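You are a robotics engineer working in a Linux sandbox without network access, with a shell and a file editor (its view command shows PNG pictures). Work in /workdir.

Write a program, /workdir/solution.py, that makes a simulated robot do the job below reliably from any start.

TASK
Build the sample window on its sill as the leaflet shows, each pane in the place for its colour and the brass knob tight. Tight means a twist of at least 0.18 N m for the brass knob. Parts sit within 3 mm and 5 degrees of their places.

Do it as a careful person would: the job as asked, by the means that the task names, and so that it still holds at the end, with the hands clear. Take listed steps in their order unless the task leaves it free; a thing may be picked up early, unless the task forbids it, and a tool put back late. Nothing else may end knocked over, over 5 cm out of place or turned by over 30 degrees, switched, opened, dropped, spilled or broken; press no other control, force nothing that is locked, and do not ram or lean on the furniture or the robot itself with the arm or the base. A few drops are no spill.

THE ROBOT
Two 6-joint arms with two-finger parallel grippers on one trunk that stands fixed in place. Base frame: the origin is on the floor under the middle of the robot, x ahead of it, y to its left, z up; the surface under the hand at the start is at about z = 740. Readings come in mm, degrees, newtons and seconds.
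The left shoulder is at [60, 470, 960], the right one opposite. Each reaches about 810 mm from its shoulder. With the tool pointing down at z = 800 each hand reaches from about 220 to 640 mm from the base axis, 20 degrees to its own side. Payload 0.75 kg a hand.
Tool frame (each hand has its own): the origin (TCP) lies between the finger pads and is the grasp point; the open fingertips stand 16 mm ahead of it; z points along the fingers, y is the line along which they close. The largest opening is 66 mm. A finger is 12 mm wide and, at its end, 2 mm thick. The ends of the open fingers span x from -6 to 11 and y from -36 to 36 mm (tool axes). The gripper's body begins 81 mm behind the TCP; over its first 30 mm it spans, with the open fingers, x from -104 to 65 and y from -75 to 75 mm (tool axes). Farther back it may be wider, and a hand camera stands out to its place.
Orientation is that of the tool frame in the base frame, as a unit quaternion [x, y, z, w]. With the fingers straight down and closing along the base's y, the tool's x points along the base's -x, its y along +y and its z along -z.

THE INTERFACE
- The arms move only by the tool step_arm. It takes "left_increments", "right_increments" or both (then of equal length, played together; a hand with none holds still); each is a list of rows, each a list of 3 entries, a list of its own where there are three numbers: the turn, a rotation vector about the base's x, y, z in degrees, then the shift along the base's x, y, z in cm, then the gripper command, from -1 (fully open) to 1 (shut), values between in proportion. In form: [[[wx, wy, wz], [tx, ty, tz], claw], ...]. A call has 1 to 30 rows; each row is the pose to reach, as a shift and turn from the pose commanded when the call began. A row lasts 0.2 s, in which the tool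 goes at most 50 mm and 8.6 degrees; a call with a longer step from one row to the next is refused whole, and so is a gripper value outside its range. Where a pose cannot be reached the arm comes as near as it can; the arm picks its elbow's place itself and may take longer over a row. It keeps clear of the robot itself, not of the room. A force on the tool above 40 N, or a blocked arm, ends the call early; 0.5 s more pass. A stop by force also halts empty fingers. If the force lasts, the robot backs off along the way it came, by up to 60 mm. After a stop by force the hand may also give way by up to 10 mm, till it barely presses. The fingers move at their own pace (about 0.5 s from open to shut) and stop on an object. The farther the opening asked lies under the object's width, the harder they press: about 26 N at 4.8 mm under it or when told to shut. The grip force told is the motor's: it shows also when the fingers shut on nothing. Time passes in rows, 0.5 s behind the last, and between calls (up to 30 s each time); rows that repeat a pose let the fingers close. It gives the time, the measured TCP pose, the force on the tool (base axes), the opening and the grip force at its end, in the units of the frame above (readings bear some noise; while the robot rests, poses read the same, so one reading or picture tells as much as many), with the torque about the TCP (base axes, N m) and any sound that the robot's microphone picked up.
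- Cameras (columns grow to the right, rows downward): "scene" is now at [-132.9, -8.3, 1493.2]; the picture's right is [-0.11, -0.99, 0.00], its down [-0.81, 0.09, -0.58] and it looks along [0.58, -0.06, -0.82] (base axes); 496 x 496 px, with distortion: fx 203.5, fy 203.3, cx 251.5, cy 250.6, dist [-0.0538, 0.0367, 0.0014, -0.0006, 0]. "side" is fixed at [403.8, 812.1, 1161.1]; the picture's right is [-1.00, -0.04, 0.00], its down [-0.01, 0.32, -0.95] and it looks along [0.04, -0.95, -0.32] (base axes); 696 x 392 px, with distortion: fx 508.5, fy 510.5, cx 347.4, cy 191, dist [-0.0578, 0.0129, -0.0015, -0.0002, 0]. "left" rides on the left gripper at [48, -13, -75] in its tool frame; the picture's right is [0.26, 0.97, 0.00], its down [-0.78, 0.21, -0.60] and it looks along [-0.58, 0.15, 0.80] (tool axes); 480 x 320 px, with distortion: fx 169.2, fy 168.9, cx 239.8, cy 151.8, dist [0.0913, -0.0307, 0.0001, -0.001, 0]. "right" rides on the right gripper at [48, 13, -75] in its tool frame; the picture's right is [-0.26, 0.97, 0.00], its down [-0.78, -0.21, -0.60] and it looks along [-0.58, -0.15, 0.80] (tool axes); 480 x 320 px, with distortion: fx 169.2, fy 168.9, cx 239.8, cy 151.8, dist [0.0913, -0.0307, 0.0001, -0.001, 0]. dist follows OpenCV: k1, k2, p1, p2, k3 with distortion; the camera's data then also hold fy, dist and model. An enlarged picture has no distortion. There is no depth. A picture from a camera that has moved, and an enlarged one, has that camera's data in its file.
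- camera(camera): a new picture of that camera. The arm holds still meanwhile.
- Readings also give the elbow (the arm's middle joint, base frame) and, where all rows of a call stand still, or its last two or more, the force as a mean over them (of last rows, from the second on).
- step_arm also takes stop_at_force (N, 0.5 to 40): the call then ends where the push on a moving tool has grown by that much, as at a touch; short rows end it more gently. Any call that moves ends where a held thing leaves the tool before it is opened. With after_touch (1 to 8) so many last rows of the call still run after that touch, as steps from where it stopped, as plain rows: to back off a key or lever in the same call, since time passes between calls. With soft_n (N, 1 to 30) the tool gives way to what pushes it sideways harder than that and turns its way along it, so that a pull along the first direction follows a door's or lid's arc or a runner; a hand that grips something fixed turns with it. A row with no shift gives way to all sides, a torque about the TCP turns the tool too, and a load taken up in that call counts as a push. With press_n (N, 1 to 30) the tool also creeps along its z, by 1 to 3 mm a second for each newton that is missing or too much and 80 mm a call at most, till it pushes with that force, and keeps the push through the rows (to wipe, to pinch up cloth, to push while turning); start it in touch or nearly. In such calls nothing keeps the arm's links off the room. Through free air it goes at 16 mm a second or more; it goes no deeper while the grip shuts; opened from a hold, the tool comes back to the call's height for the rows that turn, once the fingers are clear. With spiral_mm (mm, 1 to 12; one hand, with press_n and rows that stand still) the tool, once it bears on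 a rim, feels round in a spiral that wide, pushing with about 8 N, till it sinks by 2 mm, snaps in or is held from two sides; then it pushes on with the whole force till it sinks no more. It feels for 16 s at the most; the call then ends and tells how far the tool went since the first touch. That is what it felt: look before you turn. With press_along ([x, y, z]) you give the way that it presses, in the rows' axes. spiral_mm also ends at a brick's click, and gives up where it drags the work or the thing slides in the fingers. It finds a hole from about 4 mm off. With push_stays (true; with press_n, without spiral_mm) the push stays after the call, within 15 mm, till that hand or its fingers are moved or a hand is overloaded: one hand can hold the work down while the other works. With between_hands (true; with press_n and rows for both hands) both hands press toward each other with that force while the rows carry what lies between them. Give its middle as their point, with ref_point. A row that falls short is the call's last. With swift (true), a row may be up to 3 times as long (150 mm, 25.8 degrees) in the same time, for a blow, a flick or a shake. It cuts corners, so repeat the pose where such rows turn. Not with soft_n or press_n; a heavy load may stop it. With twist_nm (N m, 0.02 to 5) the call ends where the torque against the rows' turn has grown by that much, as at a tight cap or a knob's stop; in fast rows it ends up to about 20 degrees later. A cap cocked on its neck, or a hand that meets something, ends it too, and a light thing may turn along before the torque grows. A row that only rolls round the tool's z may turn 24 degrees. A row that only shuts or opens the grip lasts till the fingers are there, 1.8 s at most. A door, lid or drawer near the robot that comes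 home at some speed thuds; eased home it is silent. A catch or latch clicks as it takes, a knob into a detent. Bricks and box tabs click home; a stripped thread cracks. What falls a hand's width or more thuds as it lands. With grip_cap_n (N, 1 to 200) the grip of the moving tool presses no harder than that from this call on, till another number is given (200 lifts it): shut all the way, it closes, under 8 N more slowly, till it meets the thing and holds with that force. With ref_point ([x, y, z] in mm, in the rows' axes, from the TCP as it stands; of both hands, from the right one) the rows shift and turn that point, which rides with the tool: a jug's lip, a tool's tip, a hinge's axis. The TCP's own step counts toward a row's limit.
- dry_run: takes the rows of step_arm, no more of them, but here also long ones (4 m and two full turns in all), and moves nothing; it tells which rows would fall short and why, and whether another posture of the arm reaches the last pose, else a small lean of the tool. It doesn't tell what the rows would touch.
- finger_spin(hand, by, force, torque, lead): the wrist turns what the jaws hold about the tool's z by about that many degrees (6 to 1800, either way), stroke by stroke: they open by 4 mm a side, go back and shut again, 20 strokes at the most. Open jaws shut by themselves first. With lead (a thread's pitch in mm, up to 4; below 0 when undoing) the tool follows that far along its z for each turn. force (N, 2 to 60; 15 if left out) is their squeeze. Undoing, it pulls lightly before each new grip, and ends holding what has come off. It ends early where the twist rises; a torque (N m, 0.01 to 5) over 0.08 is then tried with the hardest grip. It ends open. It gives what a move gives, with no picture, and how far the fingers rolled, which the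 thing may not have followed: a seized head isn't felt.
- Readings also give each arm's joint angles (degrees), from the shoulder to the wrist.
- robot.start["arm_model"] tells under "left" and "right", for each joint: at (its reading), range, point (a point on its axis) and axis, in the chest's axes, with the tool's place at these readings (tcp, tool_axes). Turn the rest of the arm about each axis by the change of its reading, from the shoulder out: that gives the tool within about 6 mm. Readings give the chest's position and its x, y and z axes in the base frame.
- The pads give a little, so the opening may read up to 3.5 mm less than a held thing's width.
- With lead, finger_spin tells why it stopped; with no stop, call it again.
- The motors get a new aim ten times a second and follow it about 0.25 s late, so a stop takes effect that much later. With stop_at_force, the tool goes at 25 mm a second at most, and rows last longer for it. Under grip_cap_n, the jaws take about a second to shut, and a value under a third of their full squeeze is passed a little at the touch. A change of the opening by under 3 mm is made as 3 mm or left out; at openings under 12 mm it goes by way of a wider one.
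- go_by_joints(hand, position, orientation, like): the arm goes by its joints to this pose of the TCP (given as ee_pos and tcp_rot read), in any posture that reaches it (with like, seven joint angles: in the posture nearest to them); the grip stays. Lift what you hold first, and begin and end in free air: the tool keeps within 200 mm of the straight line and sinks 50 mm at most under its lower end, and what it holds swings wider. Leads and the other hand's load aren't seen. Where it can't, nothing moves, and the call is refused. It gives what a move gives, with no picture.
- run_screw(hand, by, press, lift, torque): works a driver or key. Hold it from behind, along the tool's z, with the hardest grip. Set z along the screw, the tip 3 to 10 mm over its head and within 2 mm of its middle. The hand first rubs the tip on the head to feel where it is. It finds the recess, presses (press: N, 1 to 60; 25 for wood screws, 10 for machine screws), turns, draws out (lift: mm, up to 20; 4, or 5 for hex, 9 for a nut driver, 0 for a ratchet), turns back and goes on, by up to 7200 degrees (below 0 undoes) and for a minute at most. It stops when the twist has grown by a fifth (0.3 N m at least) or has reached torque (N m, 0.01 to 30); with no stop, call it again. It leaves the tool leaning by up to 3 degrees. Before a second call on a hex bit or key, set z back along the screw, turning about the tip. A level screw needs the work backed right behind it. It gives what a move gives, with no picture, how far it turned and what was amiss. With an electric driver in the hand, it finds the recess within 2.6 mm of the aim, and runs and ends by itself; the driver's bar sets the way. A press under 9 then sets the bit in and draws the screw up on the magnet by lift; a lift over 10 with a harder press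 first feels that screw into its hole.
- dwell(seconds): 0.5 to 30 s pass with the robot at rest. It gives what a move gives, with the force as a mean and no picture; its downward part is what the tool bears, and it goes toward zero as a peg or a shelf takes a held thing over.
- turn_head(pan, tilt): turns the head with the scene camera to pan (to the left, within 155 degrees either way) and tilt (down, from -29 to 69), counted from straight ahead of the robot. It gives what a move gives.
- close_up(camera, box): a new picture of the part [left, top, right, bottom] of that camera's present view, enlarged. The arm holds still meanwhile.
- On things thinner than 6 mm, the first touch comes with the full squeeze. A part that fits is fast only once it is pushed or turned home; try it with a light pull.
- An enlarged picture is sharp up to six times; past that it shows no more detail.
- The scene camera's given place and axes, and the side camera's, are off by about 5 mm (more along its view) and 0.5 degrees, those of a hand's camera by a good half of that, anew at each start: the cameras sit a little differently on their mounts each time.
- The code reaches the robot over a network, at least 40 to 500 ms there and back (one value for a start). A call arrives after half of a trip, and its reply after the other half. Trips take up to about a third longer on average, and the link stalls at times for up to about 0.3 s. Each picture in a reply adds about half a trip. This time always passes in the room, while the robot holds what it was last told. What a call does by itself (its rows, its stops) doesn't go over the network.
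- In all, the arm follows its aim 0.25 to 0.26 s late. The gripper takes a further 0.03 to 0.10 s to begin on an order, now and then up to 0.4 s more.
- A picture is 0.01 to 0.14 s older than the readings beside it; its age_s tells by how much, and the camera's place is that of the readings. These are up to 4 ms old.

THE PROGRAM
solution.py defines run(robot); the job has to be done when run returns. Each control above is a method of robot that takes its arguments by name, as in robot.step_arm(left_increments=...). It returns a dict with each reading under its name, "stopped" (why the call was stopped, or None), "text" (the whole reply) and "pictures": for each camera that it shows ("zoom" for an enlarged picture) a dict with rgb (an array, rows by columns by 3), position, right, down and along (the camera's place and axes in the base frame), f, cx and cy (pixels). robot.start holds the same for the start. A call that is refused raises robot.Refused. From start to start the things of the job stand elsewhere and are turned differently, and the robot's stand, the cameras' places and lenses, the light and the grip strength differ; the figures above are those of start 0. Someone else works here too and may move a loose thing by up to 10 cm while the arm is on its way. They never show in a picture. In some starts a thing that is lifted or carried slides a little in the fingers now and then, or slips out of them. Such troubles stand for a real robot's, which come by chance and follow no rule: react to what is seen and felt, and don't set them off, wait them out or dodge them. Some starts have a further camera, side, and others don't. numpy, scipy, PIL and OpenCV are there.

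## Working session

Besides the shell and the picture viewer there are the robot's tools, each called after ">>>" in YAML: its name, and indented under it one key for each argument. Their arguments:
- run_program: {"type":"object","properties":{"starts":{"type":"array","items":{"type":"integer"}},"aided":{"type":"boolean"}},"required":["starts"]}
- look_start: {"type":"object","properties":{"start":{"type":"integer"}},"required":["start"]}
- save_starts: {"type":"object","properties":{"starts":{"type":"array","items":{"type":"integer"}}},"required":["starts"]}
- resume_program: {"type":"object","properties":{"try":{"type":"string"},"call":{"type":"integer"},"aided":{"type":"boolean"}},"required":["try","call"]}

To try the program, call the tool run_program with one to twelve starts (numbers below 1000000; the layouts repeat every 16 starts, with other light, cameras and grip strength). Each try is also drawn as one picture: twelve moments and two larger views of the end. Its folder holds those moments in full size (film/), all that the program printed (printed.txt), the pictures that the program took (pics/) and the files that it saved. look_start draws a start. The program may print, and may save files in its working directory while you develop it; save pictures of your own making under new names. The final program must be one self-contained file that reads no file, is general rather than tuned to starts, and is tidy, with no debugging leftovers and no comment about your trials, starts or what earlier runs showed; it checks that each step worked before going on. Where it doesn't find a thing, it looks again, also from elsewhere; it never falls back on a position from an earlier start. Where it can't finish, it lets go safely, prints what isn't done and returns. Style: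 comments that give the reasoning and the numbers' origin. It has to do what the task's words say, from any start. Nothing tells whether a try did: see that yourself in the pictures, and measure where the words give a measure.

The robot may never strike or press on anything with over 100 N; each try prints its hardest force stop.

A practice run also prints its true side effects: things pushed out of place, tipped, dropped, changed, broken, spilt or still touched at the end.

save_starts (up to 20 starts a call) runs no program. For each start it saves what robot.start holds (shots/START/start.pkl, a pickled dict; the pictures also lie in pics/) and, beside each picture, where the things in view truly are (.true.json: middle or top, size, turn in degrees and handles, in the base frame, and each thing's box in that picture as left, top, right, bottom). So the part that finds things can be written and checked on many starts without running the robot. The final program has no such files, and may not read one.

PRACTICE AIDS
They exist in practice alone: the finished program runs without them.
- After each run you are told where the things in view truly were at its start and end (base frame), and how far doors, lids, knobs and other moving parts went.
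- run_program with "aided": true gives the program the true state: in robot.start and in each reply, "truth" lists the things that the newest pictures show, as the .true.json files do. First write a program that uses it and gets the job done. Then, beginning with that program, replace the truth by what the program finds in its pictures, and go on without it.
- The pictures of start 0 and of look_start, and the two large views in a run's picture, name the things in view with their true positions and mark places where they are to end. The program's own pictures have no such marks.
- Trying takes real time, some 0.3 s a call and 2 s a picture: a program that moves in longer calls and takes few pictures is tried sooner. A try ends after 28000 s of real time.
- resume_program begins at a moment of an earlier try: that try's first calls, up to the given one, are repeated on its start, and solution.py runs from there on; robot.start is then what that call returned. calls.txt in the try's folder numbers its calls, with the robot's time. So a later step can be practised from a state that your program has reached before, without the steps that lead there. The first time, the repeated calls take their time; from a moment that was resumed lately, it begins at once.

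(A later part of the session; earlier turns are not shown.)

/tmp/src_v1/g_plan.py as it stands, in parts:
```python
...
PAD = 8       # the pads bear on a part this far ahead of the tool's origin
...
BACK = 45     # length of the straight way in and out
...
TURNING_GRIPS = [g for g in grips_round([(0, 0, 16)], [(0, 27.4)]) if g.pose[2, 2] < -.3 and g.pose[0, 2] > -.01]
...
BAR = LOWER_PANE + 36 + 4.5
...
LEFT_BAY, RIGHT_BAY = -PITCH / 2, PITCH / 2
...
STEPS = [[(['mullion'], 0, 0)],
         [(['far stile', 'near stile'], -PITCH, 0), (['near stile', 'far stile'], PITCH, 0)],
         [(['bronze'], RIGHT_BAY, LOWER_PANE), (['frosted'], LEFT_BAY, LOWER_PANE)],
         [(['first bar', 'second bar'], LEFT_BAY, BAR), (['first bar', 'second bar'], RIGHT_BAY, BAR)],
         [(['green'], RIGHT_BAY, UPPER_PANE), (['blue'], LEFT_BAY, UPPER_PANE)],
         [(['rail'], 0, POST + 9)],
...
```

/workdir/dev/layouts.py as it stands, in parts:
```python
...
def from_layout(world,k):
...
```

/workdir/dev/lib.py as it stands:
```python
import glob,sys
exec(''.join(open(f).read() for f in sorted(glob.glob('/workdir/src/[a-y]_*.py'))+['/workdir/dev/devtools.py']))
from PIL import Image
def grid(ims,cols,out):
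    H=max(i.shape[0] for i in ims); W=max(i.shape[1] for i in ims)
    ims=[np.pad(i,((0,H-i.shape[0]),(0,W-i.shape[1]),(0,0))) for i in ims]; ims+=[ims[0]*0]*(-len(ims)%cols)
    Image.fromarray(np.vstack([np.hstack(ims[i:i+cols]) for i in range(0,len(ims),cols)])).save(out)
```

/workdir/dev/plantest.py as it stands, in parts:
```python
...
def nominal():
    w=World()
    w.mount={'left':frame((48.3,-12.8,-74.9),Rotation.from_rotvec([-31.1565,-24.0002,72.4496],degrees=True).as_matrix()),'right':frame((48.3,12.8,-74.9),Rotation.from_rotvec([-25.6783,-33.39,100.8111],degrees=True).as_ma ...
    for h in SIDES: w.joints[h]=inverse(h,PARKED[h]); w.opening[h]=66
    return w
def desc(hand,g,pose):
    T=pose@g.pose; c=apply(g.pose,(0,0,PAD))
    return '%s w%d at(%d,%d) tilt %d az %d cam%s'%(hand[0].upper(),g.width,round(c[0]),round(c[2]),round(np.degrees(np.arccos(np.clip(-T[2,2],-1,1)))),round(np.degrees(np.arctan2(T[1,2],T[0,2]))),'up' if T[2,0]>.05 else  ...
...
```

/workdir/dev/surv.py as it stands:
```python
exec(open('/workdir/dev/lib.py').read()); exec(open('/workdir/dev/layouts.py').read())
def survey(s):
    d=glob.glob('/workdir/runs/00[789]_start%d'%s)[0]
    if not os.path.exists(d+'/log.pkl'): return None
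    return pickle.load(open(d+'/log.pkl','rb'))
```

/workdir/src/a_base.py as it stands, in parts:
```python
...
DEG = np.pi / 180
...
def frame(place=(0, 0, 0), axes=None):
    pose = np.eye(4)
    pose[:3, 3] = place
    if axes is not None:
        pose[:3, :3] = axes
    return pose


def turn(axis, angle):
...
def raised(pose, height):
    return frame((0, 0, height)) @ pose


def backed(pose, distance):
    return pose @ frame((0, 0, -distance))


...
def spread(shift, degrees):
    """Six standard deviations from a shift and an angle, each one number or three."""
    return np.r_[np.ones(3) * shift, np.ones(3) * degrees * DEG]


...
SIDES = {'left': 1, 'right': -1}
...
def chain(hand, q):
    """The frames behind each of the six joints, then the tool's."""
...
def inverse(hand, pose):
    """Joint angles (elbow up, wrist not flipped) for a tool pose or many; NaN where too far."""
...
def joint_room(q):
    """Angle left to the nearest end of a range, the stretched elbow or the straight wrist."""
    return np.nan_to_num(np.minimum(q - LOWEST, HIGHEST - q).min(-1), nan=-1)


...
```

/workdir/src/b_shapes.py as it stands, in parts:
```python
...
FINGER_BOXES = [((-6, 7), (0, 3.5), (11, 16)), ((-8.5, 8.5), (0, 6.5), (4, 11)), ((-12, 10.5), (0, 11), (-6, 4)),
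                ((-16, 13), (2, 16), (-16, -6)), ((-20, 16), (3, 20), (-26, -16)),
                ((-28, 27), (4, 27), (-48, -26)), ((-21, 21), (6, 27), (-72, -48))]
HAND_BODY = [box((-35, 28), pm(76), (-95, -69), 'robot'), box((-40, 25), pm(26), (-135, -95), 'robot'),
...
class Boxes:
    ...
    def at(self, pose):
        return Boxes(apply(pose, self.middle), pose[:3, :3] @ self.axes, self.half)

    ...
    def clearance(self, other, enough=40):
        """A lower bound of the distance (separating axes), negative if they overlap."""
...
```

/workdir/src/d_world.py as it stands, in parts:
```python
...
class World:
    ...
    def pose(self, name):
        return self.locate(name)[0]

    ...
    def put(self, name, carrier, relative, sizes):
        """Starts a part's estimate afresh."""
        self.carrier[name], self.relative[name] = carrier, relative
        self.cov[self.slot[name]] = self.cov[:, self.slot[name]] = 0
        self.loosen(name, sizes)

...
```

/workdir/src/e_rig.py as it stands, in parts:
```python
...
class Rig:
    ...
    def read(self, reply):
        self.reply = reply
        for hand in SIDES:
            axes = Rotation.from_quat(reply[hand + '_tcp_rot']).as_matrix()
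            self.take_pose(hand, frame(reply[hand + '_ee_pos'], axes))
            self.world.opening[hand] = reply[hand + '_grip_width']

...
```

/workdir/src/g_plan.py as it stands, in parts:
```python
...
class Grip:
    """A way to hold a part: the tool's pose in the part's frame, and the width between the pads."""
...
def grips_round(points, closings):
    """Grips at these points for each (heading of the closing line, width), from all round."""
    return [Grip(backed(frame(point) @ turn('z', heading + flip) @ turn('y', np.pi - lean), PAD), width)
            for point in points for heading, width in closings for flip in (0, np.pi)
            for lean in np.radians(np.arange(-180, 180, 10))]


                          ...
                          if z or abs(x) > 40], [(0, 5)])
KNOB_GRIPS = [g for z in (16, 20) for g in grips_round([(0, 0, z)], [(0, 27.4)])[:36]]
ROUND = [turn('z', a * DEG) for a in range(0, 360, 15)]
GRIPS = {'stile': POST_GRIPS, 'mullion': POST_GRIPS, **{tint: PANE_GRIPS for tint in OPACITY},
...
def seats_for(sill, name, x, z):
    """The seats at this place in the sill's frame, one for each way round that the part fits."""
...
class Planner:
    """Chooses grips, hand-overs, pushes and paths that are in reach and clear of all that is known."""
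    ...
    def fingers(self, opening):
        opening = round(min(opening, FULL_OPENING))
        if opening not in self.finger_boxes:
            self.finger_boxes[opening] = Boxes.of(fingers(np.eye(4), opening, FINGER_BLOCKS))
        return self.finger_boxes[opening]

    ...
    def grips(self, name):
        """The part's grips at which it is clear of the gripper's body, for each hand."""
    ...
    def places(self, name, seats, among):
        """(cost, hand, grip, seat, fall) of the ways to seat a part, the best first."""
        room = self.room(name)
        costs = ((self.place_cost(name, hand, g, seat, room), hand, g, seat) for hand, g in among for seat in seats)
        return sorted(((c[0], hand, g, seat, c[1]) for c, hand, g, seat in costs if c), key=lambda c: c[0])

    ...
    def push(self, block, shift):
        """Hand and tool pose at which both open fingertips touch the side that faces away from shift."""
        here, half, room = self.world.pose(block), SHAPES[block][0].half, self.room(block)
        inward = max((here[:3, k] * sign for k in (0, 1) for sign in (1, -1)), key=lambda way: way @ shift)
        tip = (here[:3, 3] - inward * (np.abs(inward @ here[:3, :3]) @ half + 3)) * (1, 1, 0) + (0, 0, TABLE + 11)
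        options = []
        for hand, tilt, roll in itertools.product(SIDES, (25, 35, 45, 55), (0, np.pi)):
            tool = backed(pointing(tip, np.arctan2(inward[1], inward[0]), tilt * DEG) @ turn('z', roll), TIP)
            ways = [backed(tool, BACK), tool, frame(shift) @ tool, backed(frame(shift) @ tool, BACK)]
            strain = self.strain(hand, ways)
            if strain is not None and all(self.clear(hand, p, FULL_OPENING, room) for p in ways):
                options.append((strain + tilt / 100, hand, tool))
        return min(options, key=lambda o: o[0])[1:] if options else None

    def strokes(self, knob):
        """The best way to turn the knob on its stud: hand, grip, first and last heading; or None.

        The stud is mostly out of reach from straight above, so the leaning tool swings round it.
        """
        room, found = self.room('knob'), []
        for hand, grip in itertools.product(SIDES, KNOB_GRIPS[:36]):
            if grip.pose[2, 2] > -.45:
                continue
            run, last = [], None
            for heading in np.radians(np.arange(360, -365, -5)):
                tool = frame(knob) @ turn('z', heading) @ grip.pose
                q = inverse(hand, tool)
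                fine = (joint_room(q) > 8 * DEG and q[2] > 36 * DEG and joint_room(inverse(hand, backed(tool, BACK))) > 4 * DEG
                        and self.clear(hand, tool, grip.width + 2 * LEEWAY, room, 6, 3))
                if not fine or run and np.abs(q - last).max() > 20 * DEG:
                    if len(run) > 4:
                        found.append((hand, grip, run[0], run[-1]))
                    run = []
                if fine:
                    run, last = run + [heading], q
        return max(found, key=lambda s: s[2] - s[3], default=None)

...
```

View /workdir/start0/pics/000_scene.png

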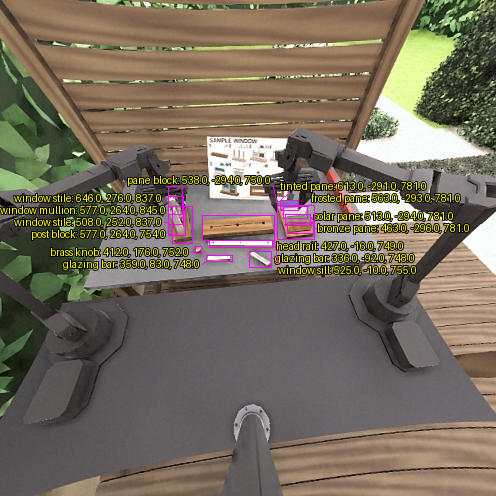

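```bash
cd /workdir && cat > /tmp/k7.py <<'E'
exec(open('/workdir/dev/plantest.py').read().split("if __name__")[0])
w=nominal(); from_layout(w,7); P=Planner(w)
room=P.room('knob'); pose=w.pose('knob'); out=[]
for hand in SIDES:
  for z in (14,16,18,20):
    for head in range(0,360,5):
      for lean in range(-80,81,5):
        tool=pose@backed(frame((0,0,z))@turn('z',head*DEG)@turn('y',np.pi-lean*DEG),PAD)
        ways=np.array([tool,backed(tool,BACK),raised(tool,BACK)])
        q=inverse(hand,ways); jr=joint_room(q).min()/DEG
        if jr<0: continue
        f8=P.fingers(27.4+16).at(tool).clearance(room,20); f5=P.fingers(27.4+10).at(tool).clearance(room,20)
        b=(P.BODY[hand].at(tool)+P.LINKS[2].at(chain(hand,q[0])[2])).clearance(room,20)
        out.append((min(f5-1.5,b-6,jr-4),hand,z,head,lean,round(jr),round(f8,1),round(f5,1),round(b,1)))
for o in sorted(out,reverse=True)[:15]: print(o)
E
time python3 /tmp/k7.py
```

```text
(np.float64(0.8527320492303607), 'right', 20, 45, 35, 5, np.float64(2.4), np.float64(2.4), np.float64(14.9))
(np.float64(0.8361536478319511), 'right', 20, 40, 35, 5, np.float64(2.4), np.float64(2.4), np.float64(14.9))
(np.float64(0.5558208808993701), 'left', 20, 335, 35, 5, np.float64(2.4), np.float64(2.4), np.float64(11.3))
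(np.float64(0.5172749439344795), 'right', 20, 50, 35, 5, np.float64(2.4), np.float64(2.4), np.float64(14.9))
(np.float64(0.46667348197220004), 'right', 20, 35, 35, 4, np.float64(2.4), np.float64(2.4), np.float64(14.9))
(np.float64(-0.18854681690946196), 'right', 20, 55, 35, 4, np.float64(2.4), np.float64(2.4), np.float64(14.9))
(np.float64(-0.276088451396042), 'right', 20, 30, 35, 4, np.float64(2.4), np.float64(2.4), np.float64(14.9))
(np.float64(-0.8666683538894131), 'left', 20, 340, 35, 3, np.float64(2.4), np.float64(2.4), np.float64(12.0))
(np.float64(-1.1353942756525335), 'right', 18, 55, 35, 4, np.float64(0.4), np.float64(0.4), np.float64(12.9))
(np.float64(-1.1353942756525335), 'right', 18, 50, 35, 4, np.float64(0.4), np.float64(0.4), np.float64(12.9))
(np.float64(-1.1353942756525335), 'right', 18, 45, 35, 5, np.float64(0.4), np.float64(0.4), np.float64(12.9))
(np.float64(-1.1353942756525335), 'right', 18, 40, 35, 5, np.float64(0.4), np.float64(0.4), np.float64(12.9))
(np.float64(-1.1353942756525335), 'right', 18, 35, 35, 4, np.float64(0.4), np.float64(0.4), np.float64(12.9))
(np.float64(-1.1353942756525335), 'right', 18, 30, 35, 3, np.float64(0.4), np.float64(0.4), np.float64(12.9))
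(np.float64(-1.1353942756525335), 'left', 18, 340, 35, 3, np.float64(0.4), np.float64(0.4), np.float64(10.4))
real	0m2.804s
user	0m2.889s
sys	0m0.046s
```

```bash
cd /workdir && python3 - <<'E'
import re
p='src/b_shapes.py'; s=open(p).read()
s=s.replace("""                ((-16, 13), (2, 16), (-16, -6)), ((-20, 16), (3, 20), (-26, -16)),
                ((-28, 27), (4, 27), (-48, -26)), ((-21, 21), (6, 27), (-72, -48))]""",
"""                ((-16, 13), (2, 16), (-16, -6)), ((-20, 16), (3, 20), (-26, -16)), ((-25, 22), (4, 24), (-32, -26)),
                ((-28, 27), (4, 27), (-48, -32)), ((-21, 21), (6, 27), (-72, -48))]""")
open(p,'w').write(s)
p='src/g_plan.py'; s=open(p).read()
s=s.replace("""KNOB_GRIPS = [g for z in (16, 20) for g in grips_round([(0, 0, z)], [(0, 27.4)])[:36]]
""","""TURNING_GRIPS, HIGH_GRIPS = ([Grip(backed(frame((0, 0, z)) @ turn('y', np.pi - lean * DEG), PAD), 27.4)
                              for lean in range(-70, 71, 5)] for z in (16, 20))
KNOB_GRIPS = TURNING_GRIPS + HIGH_GRIPS
""")
s=s.replace("itertools.product(SIDES, KNOB_GRIPS[:36])","itertools.product(SIDES, TURNING_GRIPS)")
s=s.replace("(25, 35, 45, 55), (0, np.pi))","(5, 15, 25, 35, 45, 55), (0, np.pi))")
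open(p,'w').write(s)
E
(python3 dev/plantest.py 0 1 2 3 4 5 6 7 > /tmp/pa.txt 2>&1 &) ; python3 dev/plantest.py 15 14 13 12 11 10 9 8 > /tmp/pb.txt 2>&1; sleep 20; cat /tmp/pa.txt /tmp/pb.txt | grep -E 'layout|NO ROUTE|pull|push|fetch|strokes|knob|Error|Trace' | cut -c1-220
```

```text
layout 0 (525, -10)
  knob        5.8s c1.4  pick L w27 at(0,16) tilt 35 az 15 camdn | seat L w27 at(0,16) tilt 35 az -45 camdn fall 0 q3 47 q5 54
  strokes R w27 at(0,16) tilt 50 az 0 camdn 105
layout 1 (475, -60)
  fetch rail 4.7s R w28 at(0,4) tilt 0 az -86 cam [381. -78.] -> [ 300. -140.]
  knob        8.8s c0.4  pick R w27 at(0,20) tilt 20 az 0 camdn | seat R w27 at(0,20) tilt 20 az 45 camdn fall 0 q3 60 q5 66
  strokes R w27 at(0,16) tilt 35 az 0 camdn 150
layout 2 (475, 40)
  knob        7.0s c0.5  pick L w27 at(0,20) tilt 20 az 30 camdn | seat L w27 at(0,20) tilt 20 az -45 camdn fall 0 q3 54 q5 69
  strokes L w27 at(0,16) tilt 40 az 0 camdn 140
layout 3 (525, -60)
  knob        6.2s c0.7  pick R w27 at(0,20) tilt 25 az 90 camdn | seat R w27 at(0,20) tilt 25 az 45 camdn fall 0 q3 52 q5 64
  strokes R w27 at(0,16) tilt 45 az 0 camdn 125
layout 4 (425, 40)
  fetch knob 7.9s L w27 at(0,20) tilt 30 az -45 camdn [538.  20.] -> [240. 180.]
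  knob        7.3s c0.3  pick L w27 at(0,20) tilt 15 az -120 camdn | seat L w27 at(0,20) tilt 15 az -45 camdn fall 0 q3 60 q5 72
  strokes L w27 at(0,16) tilt 45 az 0 camdn 165
layout 5 (525, -60)
  knob        7.7s c0.7  pick R w27 at(0,20) tilt 25 az 15 camdn | seat R w27 at(0,20) tilt 25 az 45 camdn fall 0 q3 52 q5 64
  strokes R w27 at(0,16) tilt 45 az 0 camdn 125
layout 6 (425, 90)
  fetch knob 9.8s L w27 at(0,20) tilt 25 az -45 camdn [551.  77.] -> [240. 220.]
  first bar   0.3s c0.0  NO ROUTE (0 picks)
  knob        8.3s c0.1  pick L w27 at(0,20) tilt 5 az 30 camdn | seat L w27 at(0,20) tilt 5 az -45 camdn fall 0 q3 59 q5 83
  strokes L w27 at(0,16) tilt 5 az 180 camup 330
layout 7 (475, -110)
  fetch second bar 12.9s R w20 at(0,4) tilt 20 az 80 camup [ 582. -158.] -> [ 330. -260.]
  fetch knob 7.6s R w27 at(0,20) tilt 40 az 30 camdn [573.   4.] -> [300.  20.]
  knob        9.1s c0.2  pick R w27 at(0,20) tilt 10 az 60 camdn | seat R w27 at(0,20) tilt 10 az 45 camdn fall 0 q3 58 q5 78
layout 15 (575, -10)
  pull 5.2s pane block bronze R w5 at(0,28) tilt 0 az -80 cam [-68.94 -12.16  -0.  ] 70
  first bar   1.9s c0.0  NO ROUTE (84 picks)
  second bar  1.5s c0.0  NO ROUTE (71 picks)
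  knob        6.1s c1.9  pick R w27 at(0,20) tilt 45 az 90 camdn | seat R w27 at(0,20) tilt 45 az 45 camdn fall 0 q3 53 q5 39
  push back R w0 at(0,8) tilt 5 az 10 camdn
  strokes R w27 at(0,16) tilt 55 az 0 camdn 85
layout 14 (425, 90)
  knob        7.8s c1.4  pick R w27 at(0,16) tilt 35 az 120 camdn | seat R w27 at(0,16) tilt 35 az 60 camdn fall 0 q3 47 q5 54
  strokes L w27 at(0,16) tilt 5 az 180 camup 330
layout 13 (425, 40)
  fetch second bar 15.4s R w20 at(0,4) tilt 20 az 40 camdn [ 559. -126.] -> [ 270. -100.]
  knob        8.9s c0.2  pick L w27 at(0,20) tilt 15 az 90 camdn | seat L w27 at(0,20) tilt 15 az -45 camdn fall 0 q3 60 q5 72
  strokes L w27 at(0,16) tilt 45 az 0 camdn 165
layout 12 (575, 40)
  pull 4.0s pane block bronze R w5 at(0,28) tilt 0 az -57 cam [-33.55 -21.79  -0.  ] 40
  second bar  1.0s c0.0  NO ROUTE (64 picks)
  knob        6.5s c1.5  pick L w27 at(0,20) tilt 40 az -90 camdn | seat L w27 at(0,20) tilt 40 az -45 camdn fall 0 q3 54 q5 45
  push back R w0 at(0,8) tilt 5 az 33 camdn
  strokes L w27 at(0,16) tilt 50 az 0 camdn 90
layout 11 (525, 90)
  fetch knob 5.3s L w27 at(0,20) tilt 25 az -15 camdn [636. 255.] -> [330.  20.]
  pull 4.2s pane block bronze R w5 at(0,28) tilt 0 az -80 cam [-59.09 -10.42  -0.  ] 60
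  knob        8.0s c0.5  pick L w27 at(0,20) tilt 20 az 0 camdn | seat L w27 at(0,20) tilt 20 az -45 camdn fall 0 q3 52 q5 70
  push back R w0 at(0,8) tilt 5 az 10 camdn
  strokes L w27 at(0,16) tilt 40 az 0 camdn 140
layout 10 (425, -10)
  fetch knob 7.3s R w27 at(0,20) tilt 25 az 45 camdn [544. -69.] -> [ 270. -260.]
  knob        8.1s c0.4  pick R w27 at(0,20) tilt 20 az 135 camdn | seat R w27 at(0,20) tilt 20 az 45 camdn fall 0 q3 58 q5 67
  strokes R w27 at(0,16) tilt 45 az 0 camdn 150
layout 9 (525, -110)
  first bar   0.1s c0.0  NO ROUTE (0 picks)
  knob        7.3s c0.4  pick R w27 at(0,20) tilt 20 az 90 camdn | seat R w27 at(0,20) tilt 20 az 45 camdn fall 0 q3 58 q5 67
  strokes R w27 at(0,16) tilt 45 az 0 camdn 150
layout 8 (575, -60)
  fetch knob 3.5s R w27 at(0,20) tilt 35 az 30 camdn [ 677. -183.] -> [ 450. -220.]
  pull 3.6s pane block bronze R w5 at(0,28) tilt 0 az -97 cam [-19.85   2.44  -0.  ] 20
  first bar   2.1s c0.0  NO ROUTE (74 picks)
  knob        5.1s c1.2  pick R w27 at(0,20) tilt 35 az 90 camdn | seat R w27 at(0,20) tilt 35 az 45 camdn fall 0 q3 51 q5 53
  push back R w0 at(0,8) tilt 5 az -7 camdn
  strokes R w27 at(0,16) tilt 50 az 0 camdn 100
```

```bash
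cd /workdir && sleep 5; cat /tmp/pb.txt | cut -c1-200 | sed -n '1,16p;42,58p' ; grep -A14 'layout 9' /tmp/pb.txt | cut -c1-200; grep -A14 'layout 6' /tmp/pa.txt | cut -c1-200; git status 2>/dev/null | head -1
```

```text
layout 15 (575, -10)
  pull 5.2s pane block bronze R w5 at(0,28) tilt 0 az -80 cam [-68.94 -12.16  -0.  ] 70
  mullion     2.3s c5.7  pick L w26 at(0,132) tilt 10 az 16 camdn | pass(up 0.9) | seat R w26 at(0,85) tilt 60 az 0 camup fall 0 q3 51 q5 50
  far stile   2.4s c1.2  pick L w26 at(0,85) tilt 30 az 16 camdn | seat L w26 at(0,85) tilt 30 az 0 camdn fall 0 q3 59 q5 54
  near stile  2.2s c3.8  pick L w26 at(0,35) tilt 60 az 16 camup | pass(up 0.9) | seat R w26 at(0,132) tilt 20 az 0 camup fall 0 q3 45 q5 72
  bronze      1.3s c9.4  pick R w5 at(0,28) tilt 50 az 100 camup | seat R w5 at(0,28) tilt 50 az 90 camup fall 93 q3 38 q5 72
  frosted     1.6s c12.6  pick R w5 at(21,28) tilt 20 az 100 camup | pass(up 1.0) | seat L w5 at(-21,28) tilt 50 az -90 camup fall 102 q3 39 q5 72
  first bar   1.9s c0.0  NO ROUTE (84 picks)
  second bar  1.5s c0.0  NO ROUTE (71 picks)
  green       1.3s c4.0  pick R w5 at(0,28) tilt 50 az 100 camup | seat R w5 at(0,28) tilt 50 az 90 camup fall 12 q3 38 q5 72
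  blue        1.5s c7.9  pick R w5 at(21,28) tilt 20 az 100 camup | pass(up 1.0) | seat L w5 at(-21,28) tilt 50 az -90 camup fall 21 q3 39 q5 72
  rail        3.9s c10.8  pick L w28 at(40,4) tilt 40 az -89 camup | pass(up 1.0) | seat R w28 at(-40,-4) tilt 50 az 90 camup fall 0 q3 36 q5 69
  knob        6.1s c1.9  pick R w27 at(0,20) tilt 45 az 90 camdn | seat R w27 at(0,20) tilt 45 az 45 camdn fall 0 q3 53 q5 39
  push back R w0 at(0,8) tilt 5 az 10 camdn
  strokes R w27 at(0,16) tilt 55 az 0 camdn 85
layout 14 (425, 90)
  strokes L w27 at(0,16) tilt 45 az 0 camdn 165
layout 12 (575, 40)
  pull 4.0s pane block bronze R w5 at(0,28) tilt 0 az -57 cam [-33.55 -21.79  -0.  ] 40
  mullion     1.2s c2.8  pick L w26 at(0,132) tilt 40 az -22 camup | seat L w26 at(0,132) tilt 40 az 0 camup fall 0 q3 39 q5 63
  far stile   2.2s c1.2  pick L w26 at(0,85) tilt 30 az -22 camdn | seat L w26 at(0,85) tilt 30 az 0 camdn fall 0 q3 72 q5 47
  near stile  2.0s c4.5  pick L w26 at(0,132) tilt 0 az -22 cam | pass(up 0.9) | seat R w26 at(0,60) tilt 60 az 0 camup fall 0 q3 76 q5 41
  bronze      1.2s c12.3  pick R w5 at(-21,28) tilt 60 az -57 camup | seat R w5 at(-21,28) tilt 60 az 90 camup fall 111 q3 41 q5 66
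  frosted     2.1s c11.6  pick R w5 at(-42,28) tilt 20 az -57 camup | pass(up 0.9) | seat L w5 at(0,28) tilt 50 az -90 camup fall 93 q3 46 q5 71
  first bar   4.8s c9.3  pick L w20 at(0,4) tilt 0 az -37 cam | rest [390. 140.] pick L w20 at(0,4) tilt 40 az -120 camup | seat L w20 at(0,4) tilt 40 az -90 camup fall 62 q3 44 q5 71
  second bar  1.0s c0.0  NO ROUTE (64 picks)
  green       1.1s c6.9  pick R w5 at(-21,28) tilt 60 az -57 camup | seat R w5 at(-21,28) tilt 60 az 90 camup fall 30 q3 41 q5 66
  blue        1.6s c8.3  pick R w5 at(-21,28) tilt 20 az -57 camdn | pass(up 1.0) | seat L w5 at(21,28) tilt 60 az -90 camup fall 30 q3 58 q5 69
  rail        4.5s c9.5  pick R w28 at(40,4) tilt 40 az 88 camdn | pass(up 1.0) | seat L w28 at(-40,4) tilt 50 az -90 camup fall 0 q3 44 q5 69
  knob        6.5s c1.5  pick L w27 at(0,20) tilt 40 az -90 camdn | seat L w27 at(0,20) tilt 40 az -45 camdn fall 0 q3 54 q5 45
  push back R w0 at(0,8) tilt 5 az 33 camdn
  strokes L w27 at(0,16) tilt 50 az 0 camdn 90
layout 11 (525, 90)
layout 9 (525, -110)
  mullion     4.0s c3.3  pick L w24 at(0,60) tilt 50 az -103 camup | pass(up 1.0) | seat R w24 at(0,132) tilt 30 az 90 camup fall 0 q3 60 q5 67
  far stile   3.2s c2.1  pick L w24 at(0,132) tilt 40 az -103 camup | seat L w24 at(0,132) tilt 40 az -90 camup fall 0 q3 45 q5 64
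  near stile  3.2s c3.0  pick L w24 at(0,35) tilt 60 az -103 camup | pass(up 0.9) | seat R w24 at(0,132) tilt 10 az 90 camup fall 0 q3 67 q5 76
  bronze      2.7s c2.4  pick R w5 at(0,28) tilt 10 az -67 camup | seat R w5 at(0,28) tilt 10 az 90 camup fall 24 q3 45 q5 90
  frosted     1.5s c6.9  pick R w5 at(0,28) tilt 40 az -67 camup | seat R w5 at(0,28) tilt 40 az 90 camup fall 78 q3 47 q5 70
  second bar  1.2s c5.4  pick R w20 at(0,4) tilt 30 az 97 camup | seat R w20 at(0,4) tilt 30 az 90 camup fall 56 q3 42 q5 72
  first bar   0.1s c0.0  NO ROUTE (0 picks)
  green       2.5s c0.4  pick R w5 at(0,28) tilt 20 az -67 camup | seat R w5 at(0,28) tilt 20 az 90 camup fall 0 q3 55 q5 81
  blue        1.2s c2.8  pick R w5 at(0,28) tilt 40 az -67 camdn | seat R w5 at(0,28) tilt 40 az 90 camdn fall 0 q3 47 q5 70
  rail        3.9s c1.3  pick R w28 at(0,4) tilt 30 az 81 camdn | seat R w28 at(0,4) tilt 30 az 90 camdn fall 0 q3 55 q5 72
  knob        7.3s c0.4  pick R w27 at(0,20) tilt 20 az 90 camdn | seat R w27 at(0,20) tilt 20 az 45 camdn fall 0 q3 58 q5 67
  strokes R w27 at(0,16) tilt 45 az 0 camdn 150
layout 8 (575, -60)
  fetch knob 3.5s R w27 at(0,20) tilt 35 az 30 camdn [ 677. -183.] -> [ 450. -220.]
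layout 6 (425, 90)
  fetch knob 9.8s L w27 at(0,20) tilt 25 az -45 camdn [551.  77.] -> [240. 220.]
  mullion     3.4s c0.1  pick L w24 at(0,132) tilt 10 az 108 camup | seat L w24 at(0,132) tilt 10 az -90 camup fall 0 q3 69 q5 72
  far stile   3.4s c0.0  pick L w24 at(0,110) tilt 0 az -72 cam | seat L w24 at(0,110) tilt 0 az -90 cam fall 0 q3 89 q5 69
  near stile  2.0s c1.3  pick L w24 at(0,110) tilt 20 az -72 camdn | seat L w24 at(0,110) tilt 20 az -90 camdn fall 0 q3 43 q5 72
  bronze      3.4s c5.4  pick R w5 at(0,28) tilt 30 az -90 camup | seat R w5 at(0,28) tilt 30 az 90 camup fall 66 q3 48 q5 69
  frosted     7.4s c5.9  pick R w5 at(42,28) tilt 60 az 90 camdn | pass(up 0.7) | seat L w5 at(0,28) tilt 10 az -90 camup fall 24 q3 75 q5 77
  second bar  7.7s c4.5  pick R w20 at(0,4) tilt 0 az 23 cam | rest [ 270. -100.] pick L w20 at(0,4) tilt 10 az -60 camup | seat L w20 at(0,4) tilt 10 az -90 camup fall 8 q3 82 q5 68
  first bar   0.3s c0.0  NO ROUTE (0 picks)
  green       3.1s c1.0  pick R w5 at(0,28) tilt 30 az 90 camup | seat R w5 at(0,28) tilt 30 az 90 camup fall 0 q3 48 q5 69
  blue        6.3s c3.9  pick R w5 at(21,28) tilt 50 az 90 camup | pass(up 1.0) | seat L w5 at(-21,28) tilt 20 az -90 camup fall 0 q3 86 q5 68
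  rail        6.3s c0.4  pick L w28 at(0,4) tilt 10 az 86 camup | seat L w28 at(0,4) tilt 10 az -90 camup fall 0 q3 64 q5 78
  knob        8.3s c0.1  pick L w27 at(0,20) tilt 5 az 30 camdn | seat L w27 at(0,20) tilt 5 az -45 camdn fall 0 q3 59 q5 83
  strokes L w27 at(0,16) tilt 5 az 180 camup 330
layout 7 (475, -110)
```

```bash
cd /workdir && cat > /tmp/deck.py <<'E'
exec(open('/workdir/dev/surv.py').read())
ims=[]
for s in (22,25):
    L=survey(s); p=L['extra'][0]; ims.append(cv2.resize(p['rgb'],None,fx=1.5,fy=1.5))
    print({k:v for k,v in p.items() if k!='rgb'})
grid(ims,2,'/tmp/a.png')
E
python3 /tmp/deck.py; ls shots/6/pics
```

```text
{'position': array([-125.7,   -0.2, 1502.3]), 'right': array([-0., -1.,  0.]), 'down': array([-0.74,  0.  , -0.67]), 'along': array([ 0.67, -0.  , -0.74]), 'f': 204.6, 'cx': 251.5, 'cy': 250.6, 'fy': 204.4, 'dist': array([-0.05,  0.04,  0.  , -0.  ,  0.  ]), 'model': 'radial', 'age_s': 0.039}
{'position': array([-125.7,   -0.1, 1502.3]), 'right': array([-0., -1.,  0.]), 'down': array([-0.74,  0.  , -0.67]), 'along': array([ 0.67, -0.  , -0.74]), 'f': 246.5, 'cx': 251.5, 'cy': 250.6, 'fy': 246.2, 'dist': array([-0.05,  0.04,  0.  , -0.  ,  0.  ]), 'model': 'radial', 'age_s': 0.107}
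000_left.json
000_left.png
000_left.true.json
000_right.json
000_right.png
000_right.true.json
000_scene.json
000_scene.png
000_scene.true.json
000_side.json
000_side.png
000_side.true.json
```

View /tmp/a.png

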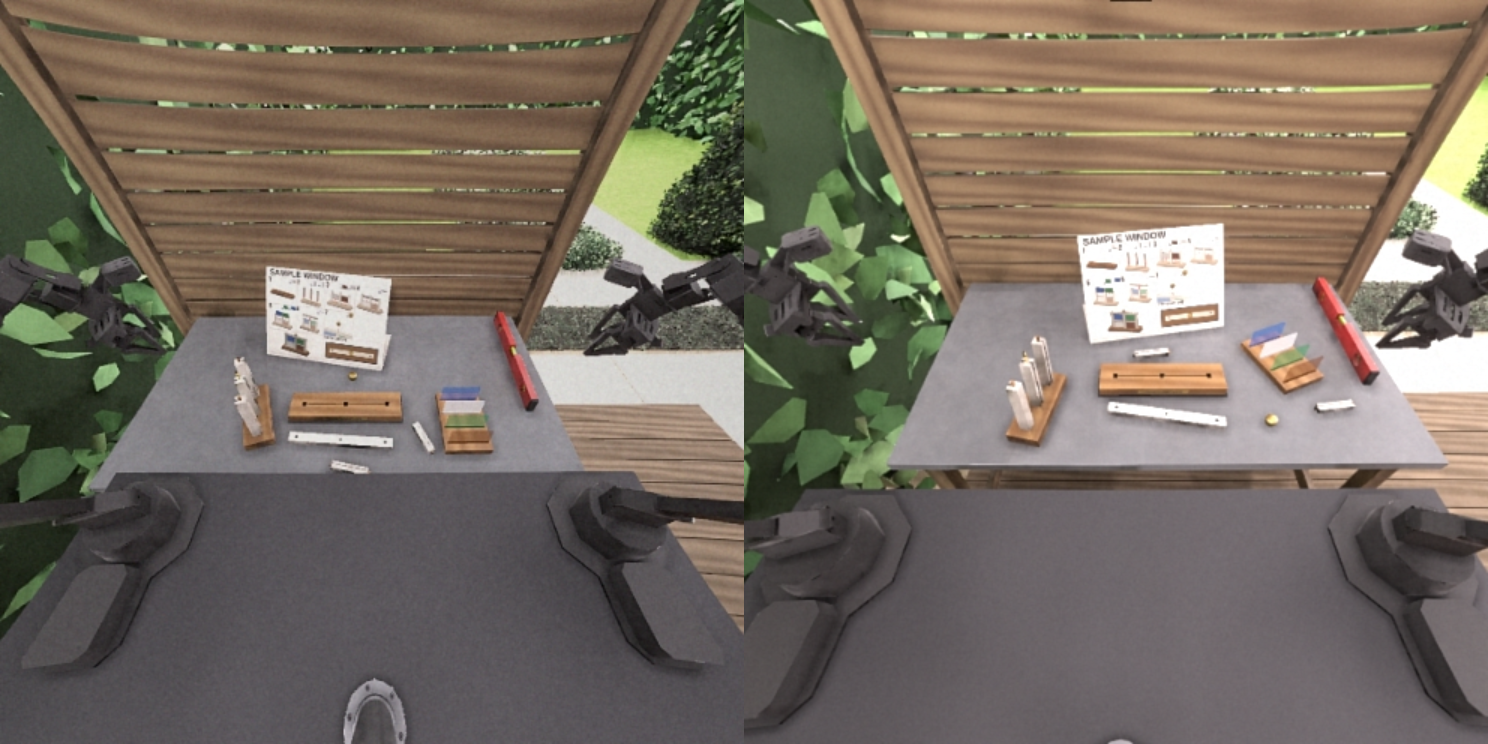

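View /workdir/start0/pics/000_side.png

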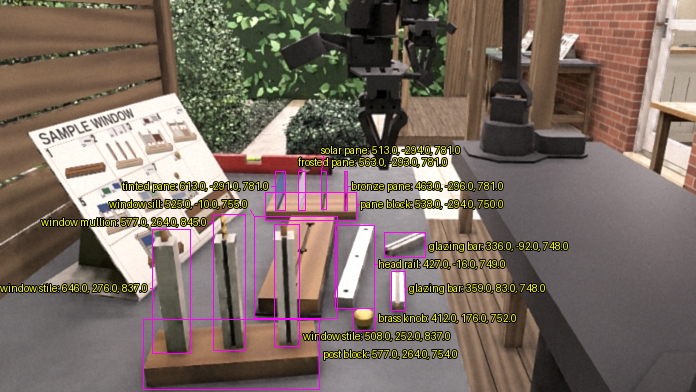

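```bash
cd /workdir && cat > /tmp/b15.py <<'E'
exec(open('/workdir/dev/plantest.py').read().split("if __name__")[0])
for k in (15,12,8,9,0):
  w=nominal(); from_layout(w,k); P=Planner(w)
  for names,x,z in STEPS[:5]:
    n=names[0] if len(names)==1 else names[x>0]
    w.put(n,'sill',seats_for(w.pose('sill'),n,x,z)[0].relative,spread(1,1))
  for x in (LEFT_BAY,RIGHT_BAY):
    seats=seats_for(w.pose('sill'),'first bar',x,BAR)[:1]; seats[0].most_fall=seats[0].entry
    pl=P.places('first bar',seats,P.grips('first bar'))
    print(k,x,seats[0].entry,[(round(c,1),desc(h,g,s.pose),f) for c,h,g,s,f in sorted(pl,key=lambda p:p[4])[:3]])
E
python3 /tmp/b15.py; grep -E "==|let go|left |bar" runs/018_start0/printed.txt | grep -v look | cut -c1-200
```

```text
15 -62.0 82.5 [(np.float64(8.4), 'L w20 at(17,4) tilt 50 az -90 camup', np.float64(67.5)), (np.float64(7.3), 'L w20 at(0,4) tilt 50 az -90 camup', np.float64(70.5)), (np.float64(7.3), 'L w20 at(0,4) tilt 50 az -90 camdn', np.float64(70.5))]
15 62.0 82.5 [(np.float64(6.6), 'R w20 at(17,4) tilt 40 az 90 camdn', np.float64(61.5)), (np.float64(9.9), 'R w20 at(-34,4) tilt 50 az 90 camup', np.float64(64.5)), (np.float64(7.0), 'R w20 at(17,4) tilt 40 az 90 camup', np.float64(67.5))]
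12 -62.0 82.5 [(np.float64(6.3), 'L w20 at(-17,4) tilt 30 az -90 camdn', np.float64(55.5)), (np.float64(6.4), 'L w20 at(17,4) tilt 40 az -90 camup', np.float64(55.5)), (np.float64(5.6), 'L w20 at(0,4) tilt 40 az -90 camdn', np.float64(58.5))]
12 62.0 82.5 [(np.float64(8.3), 'R w20 at(17,4) tilt 50 az 90 camdn', np.float64(70.5)), (np.float64(8.5), 'R w20 at(17,4) tilt 50 az 90 camup', np.float64(73.5)), (np.float64(8.6), 'R w20 at(17,-4) tilt 50 az 90 camdn', np.float64(76.5))]
8 -62.0 82.5 [(np.float64(9.2), 'L w20 at(-17,4) tilt 60 az -90 camdn', np.float64(76.5)), (np.float64(9.3), 'R w20 at(17,4) tilt 60 az 90 camdn', np.float64(76.5)), (np.float64(9.3), 'L w20 at(0,4) tilt 60 az -90 camdn', np.float64(76.5))]
8 62.0 82.5 [(np.float64(5.1), 'R w20 at(0,4) tilt 30 az 90 camdn', np.float64(46.5)), (np.float64(5.3), 'R w20 at(0,4) tilt 30 az 90 camup', np.float64(49.5)), (np.float64(7.5), 'R w20 at(-34,4) tilt 40 az 90 camup', np.float64(52.5))]
9 -62.0 82.5 [(np.float64(5.1), 'R w20 at(0,4) tilt 30 az 90 camup', np.float64(55.5)), (np.float64(5.1), 'R w20 at(0,4) tilt 30 az 90 camdn', np.float64(55.5)), (np.float64(5.2), 'R w20 at(17,4) tilt 30 az 90 camdn', np.float64(55.5))]
9 62.0 82.5 [(np.float64(1.4), 'R w20 at(17,4) tilt 0 az -90 cam', np.float64(0.0)), (np.float64(0.8), 'R w20 at(0,4) tilt 10 az 90 camup', np.float64(7.5)), (np.float64(1.9), 'R w20 at(17,-4) tilt 0 az -90 cam', np.float64(7.5))]
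0 -62.0 82.5 [(np.float64(5.1), 'L w20 at(17,4) tilt 30 az -90 camup', np.float64(37.5)), (np.float64(5.2), 'L w20 at(17,-4) tilt 30 az -90 camup', np.float64(43.5)), (np.float64(4.4), 'L w20 at(0,4) tilt 30 az -90 camdn', np.float64(46.5))]
0 62.0 82.5 [(np.float64(4.2), 'R w20 at(-17,4) tilt 30 az 90 camup', np.float64(37.5)), (np.float64(4.3), 'R w20 at(0,-4) tilt 20 az 90 camup', np.float64(37.5)), (np.float64(4.5), 'R w20 at(0,-4) tilt 20 az 90 camdn', np.float64(40.5))]
== frosted (call 274, 326 s)
   let go at [94.69 94.09]
   left [ 0.   -0.04 -0.42 -0.12  0.27 -0.27]
== first bar (call 337, 396 s)
first bar L w20 at(0,4) tilt 30 az -92 camdn seat (np.float64(41.5),)
   let go at [36.72 35.99]
   left [-0.34  0.3   0.43 -0.05  0.11  0.03]
== second bar (call 403, 472 s)
second bar R w20 at(17,4) tilt 20 az 45 camdn seat (np.float64(26.5),)
   let go at [23.64 23.72]
   left [-0.06  0.39  0.4   0.14 -0.15  0.16]
== green (call 465, 543 s)
   let go at [2.31 1.96]
   left [-0.16  0.31  0.8   0.09  0.32 -0.17]
== blue (call 532, 614 s)
   let go at [ 0.01 -0.51]
   left [ 0.38 -0.13  0.18  0.53 -0.36  0.29]
== rail (call 612, 713 s)
   let go at [-0.18  0.1   0.39]
   left [ 0.05 -0.45  0.4   0.35 -0.02 -0.01]
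== end (call 676, 784 s)
```

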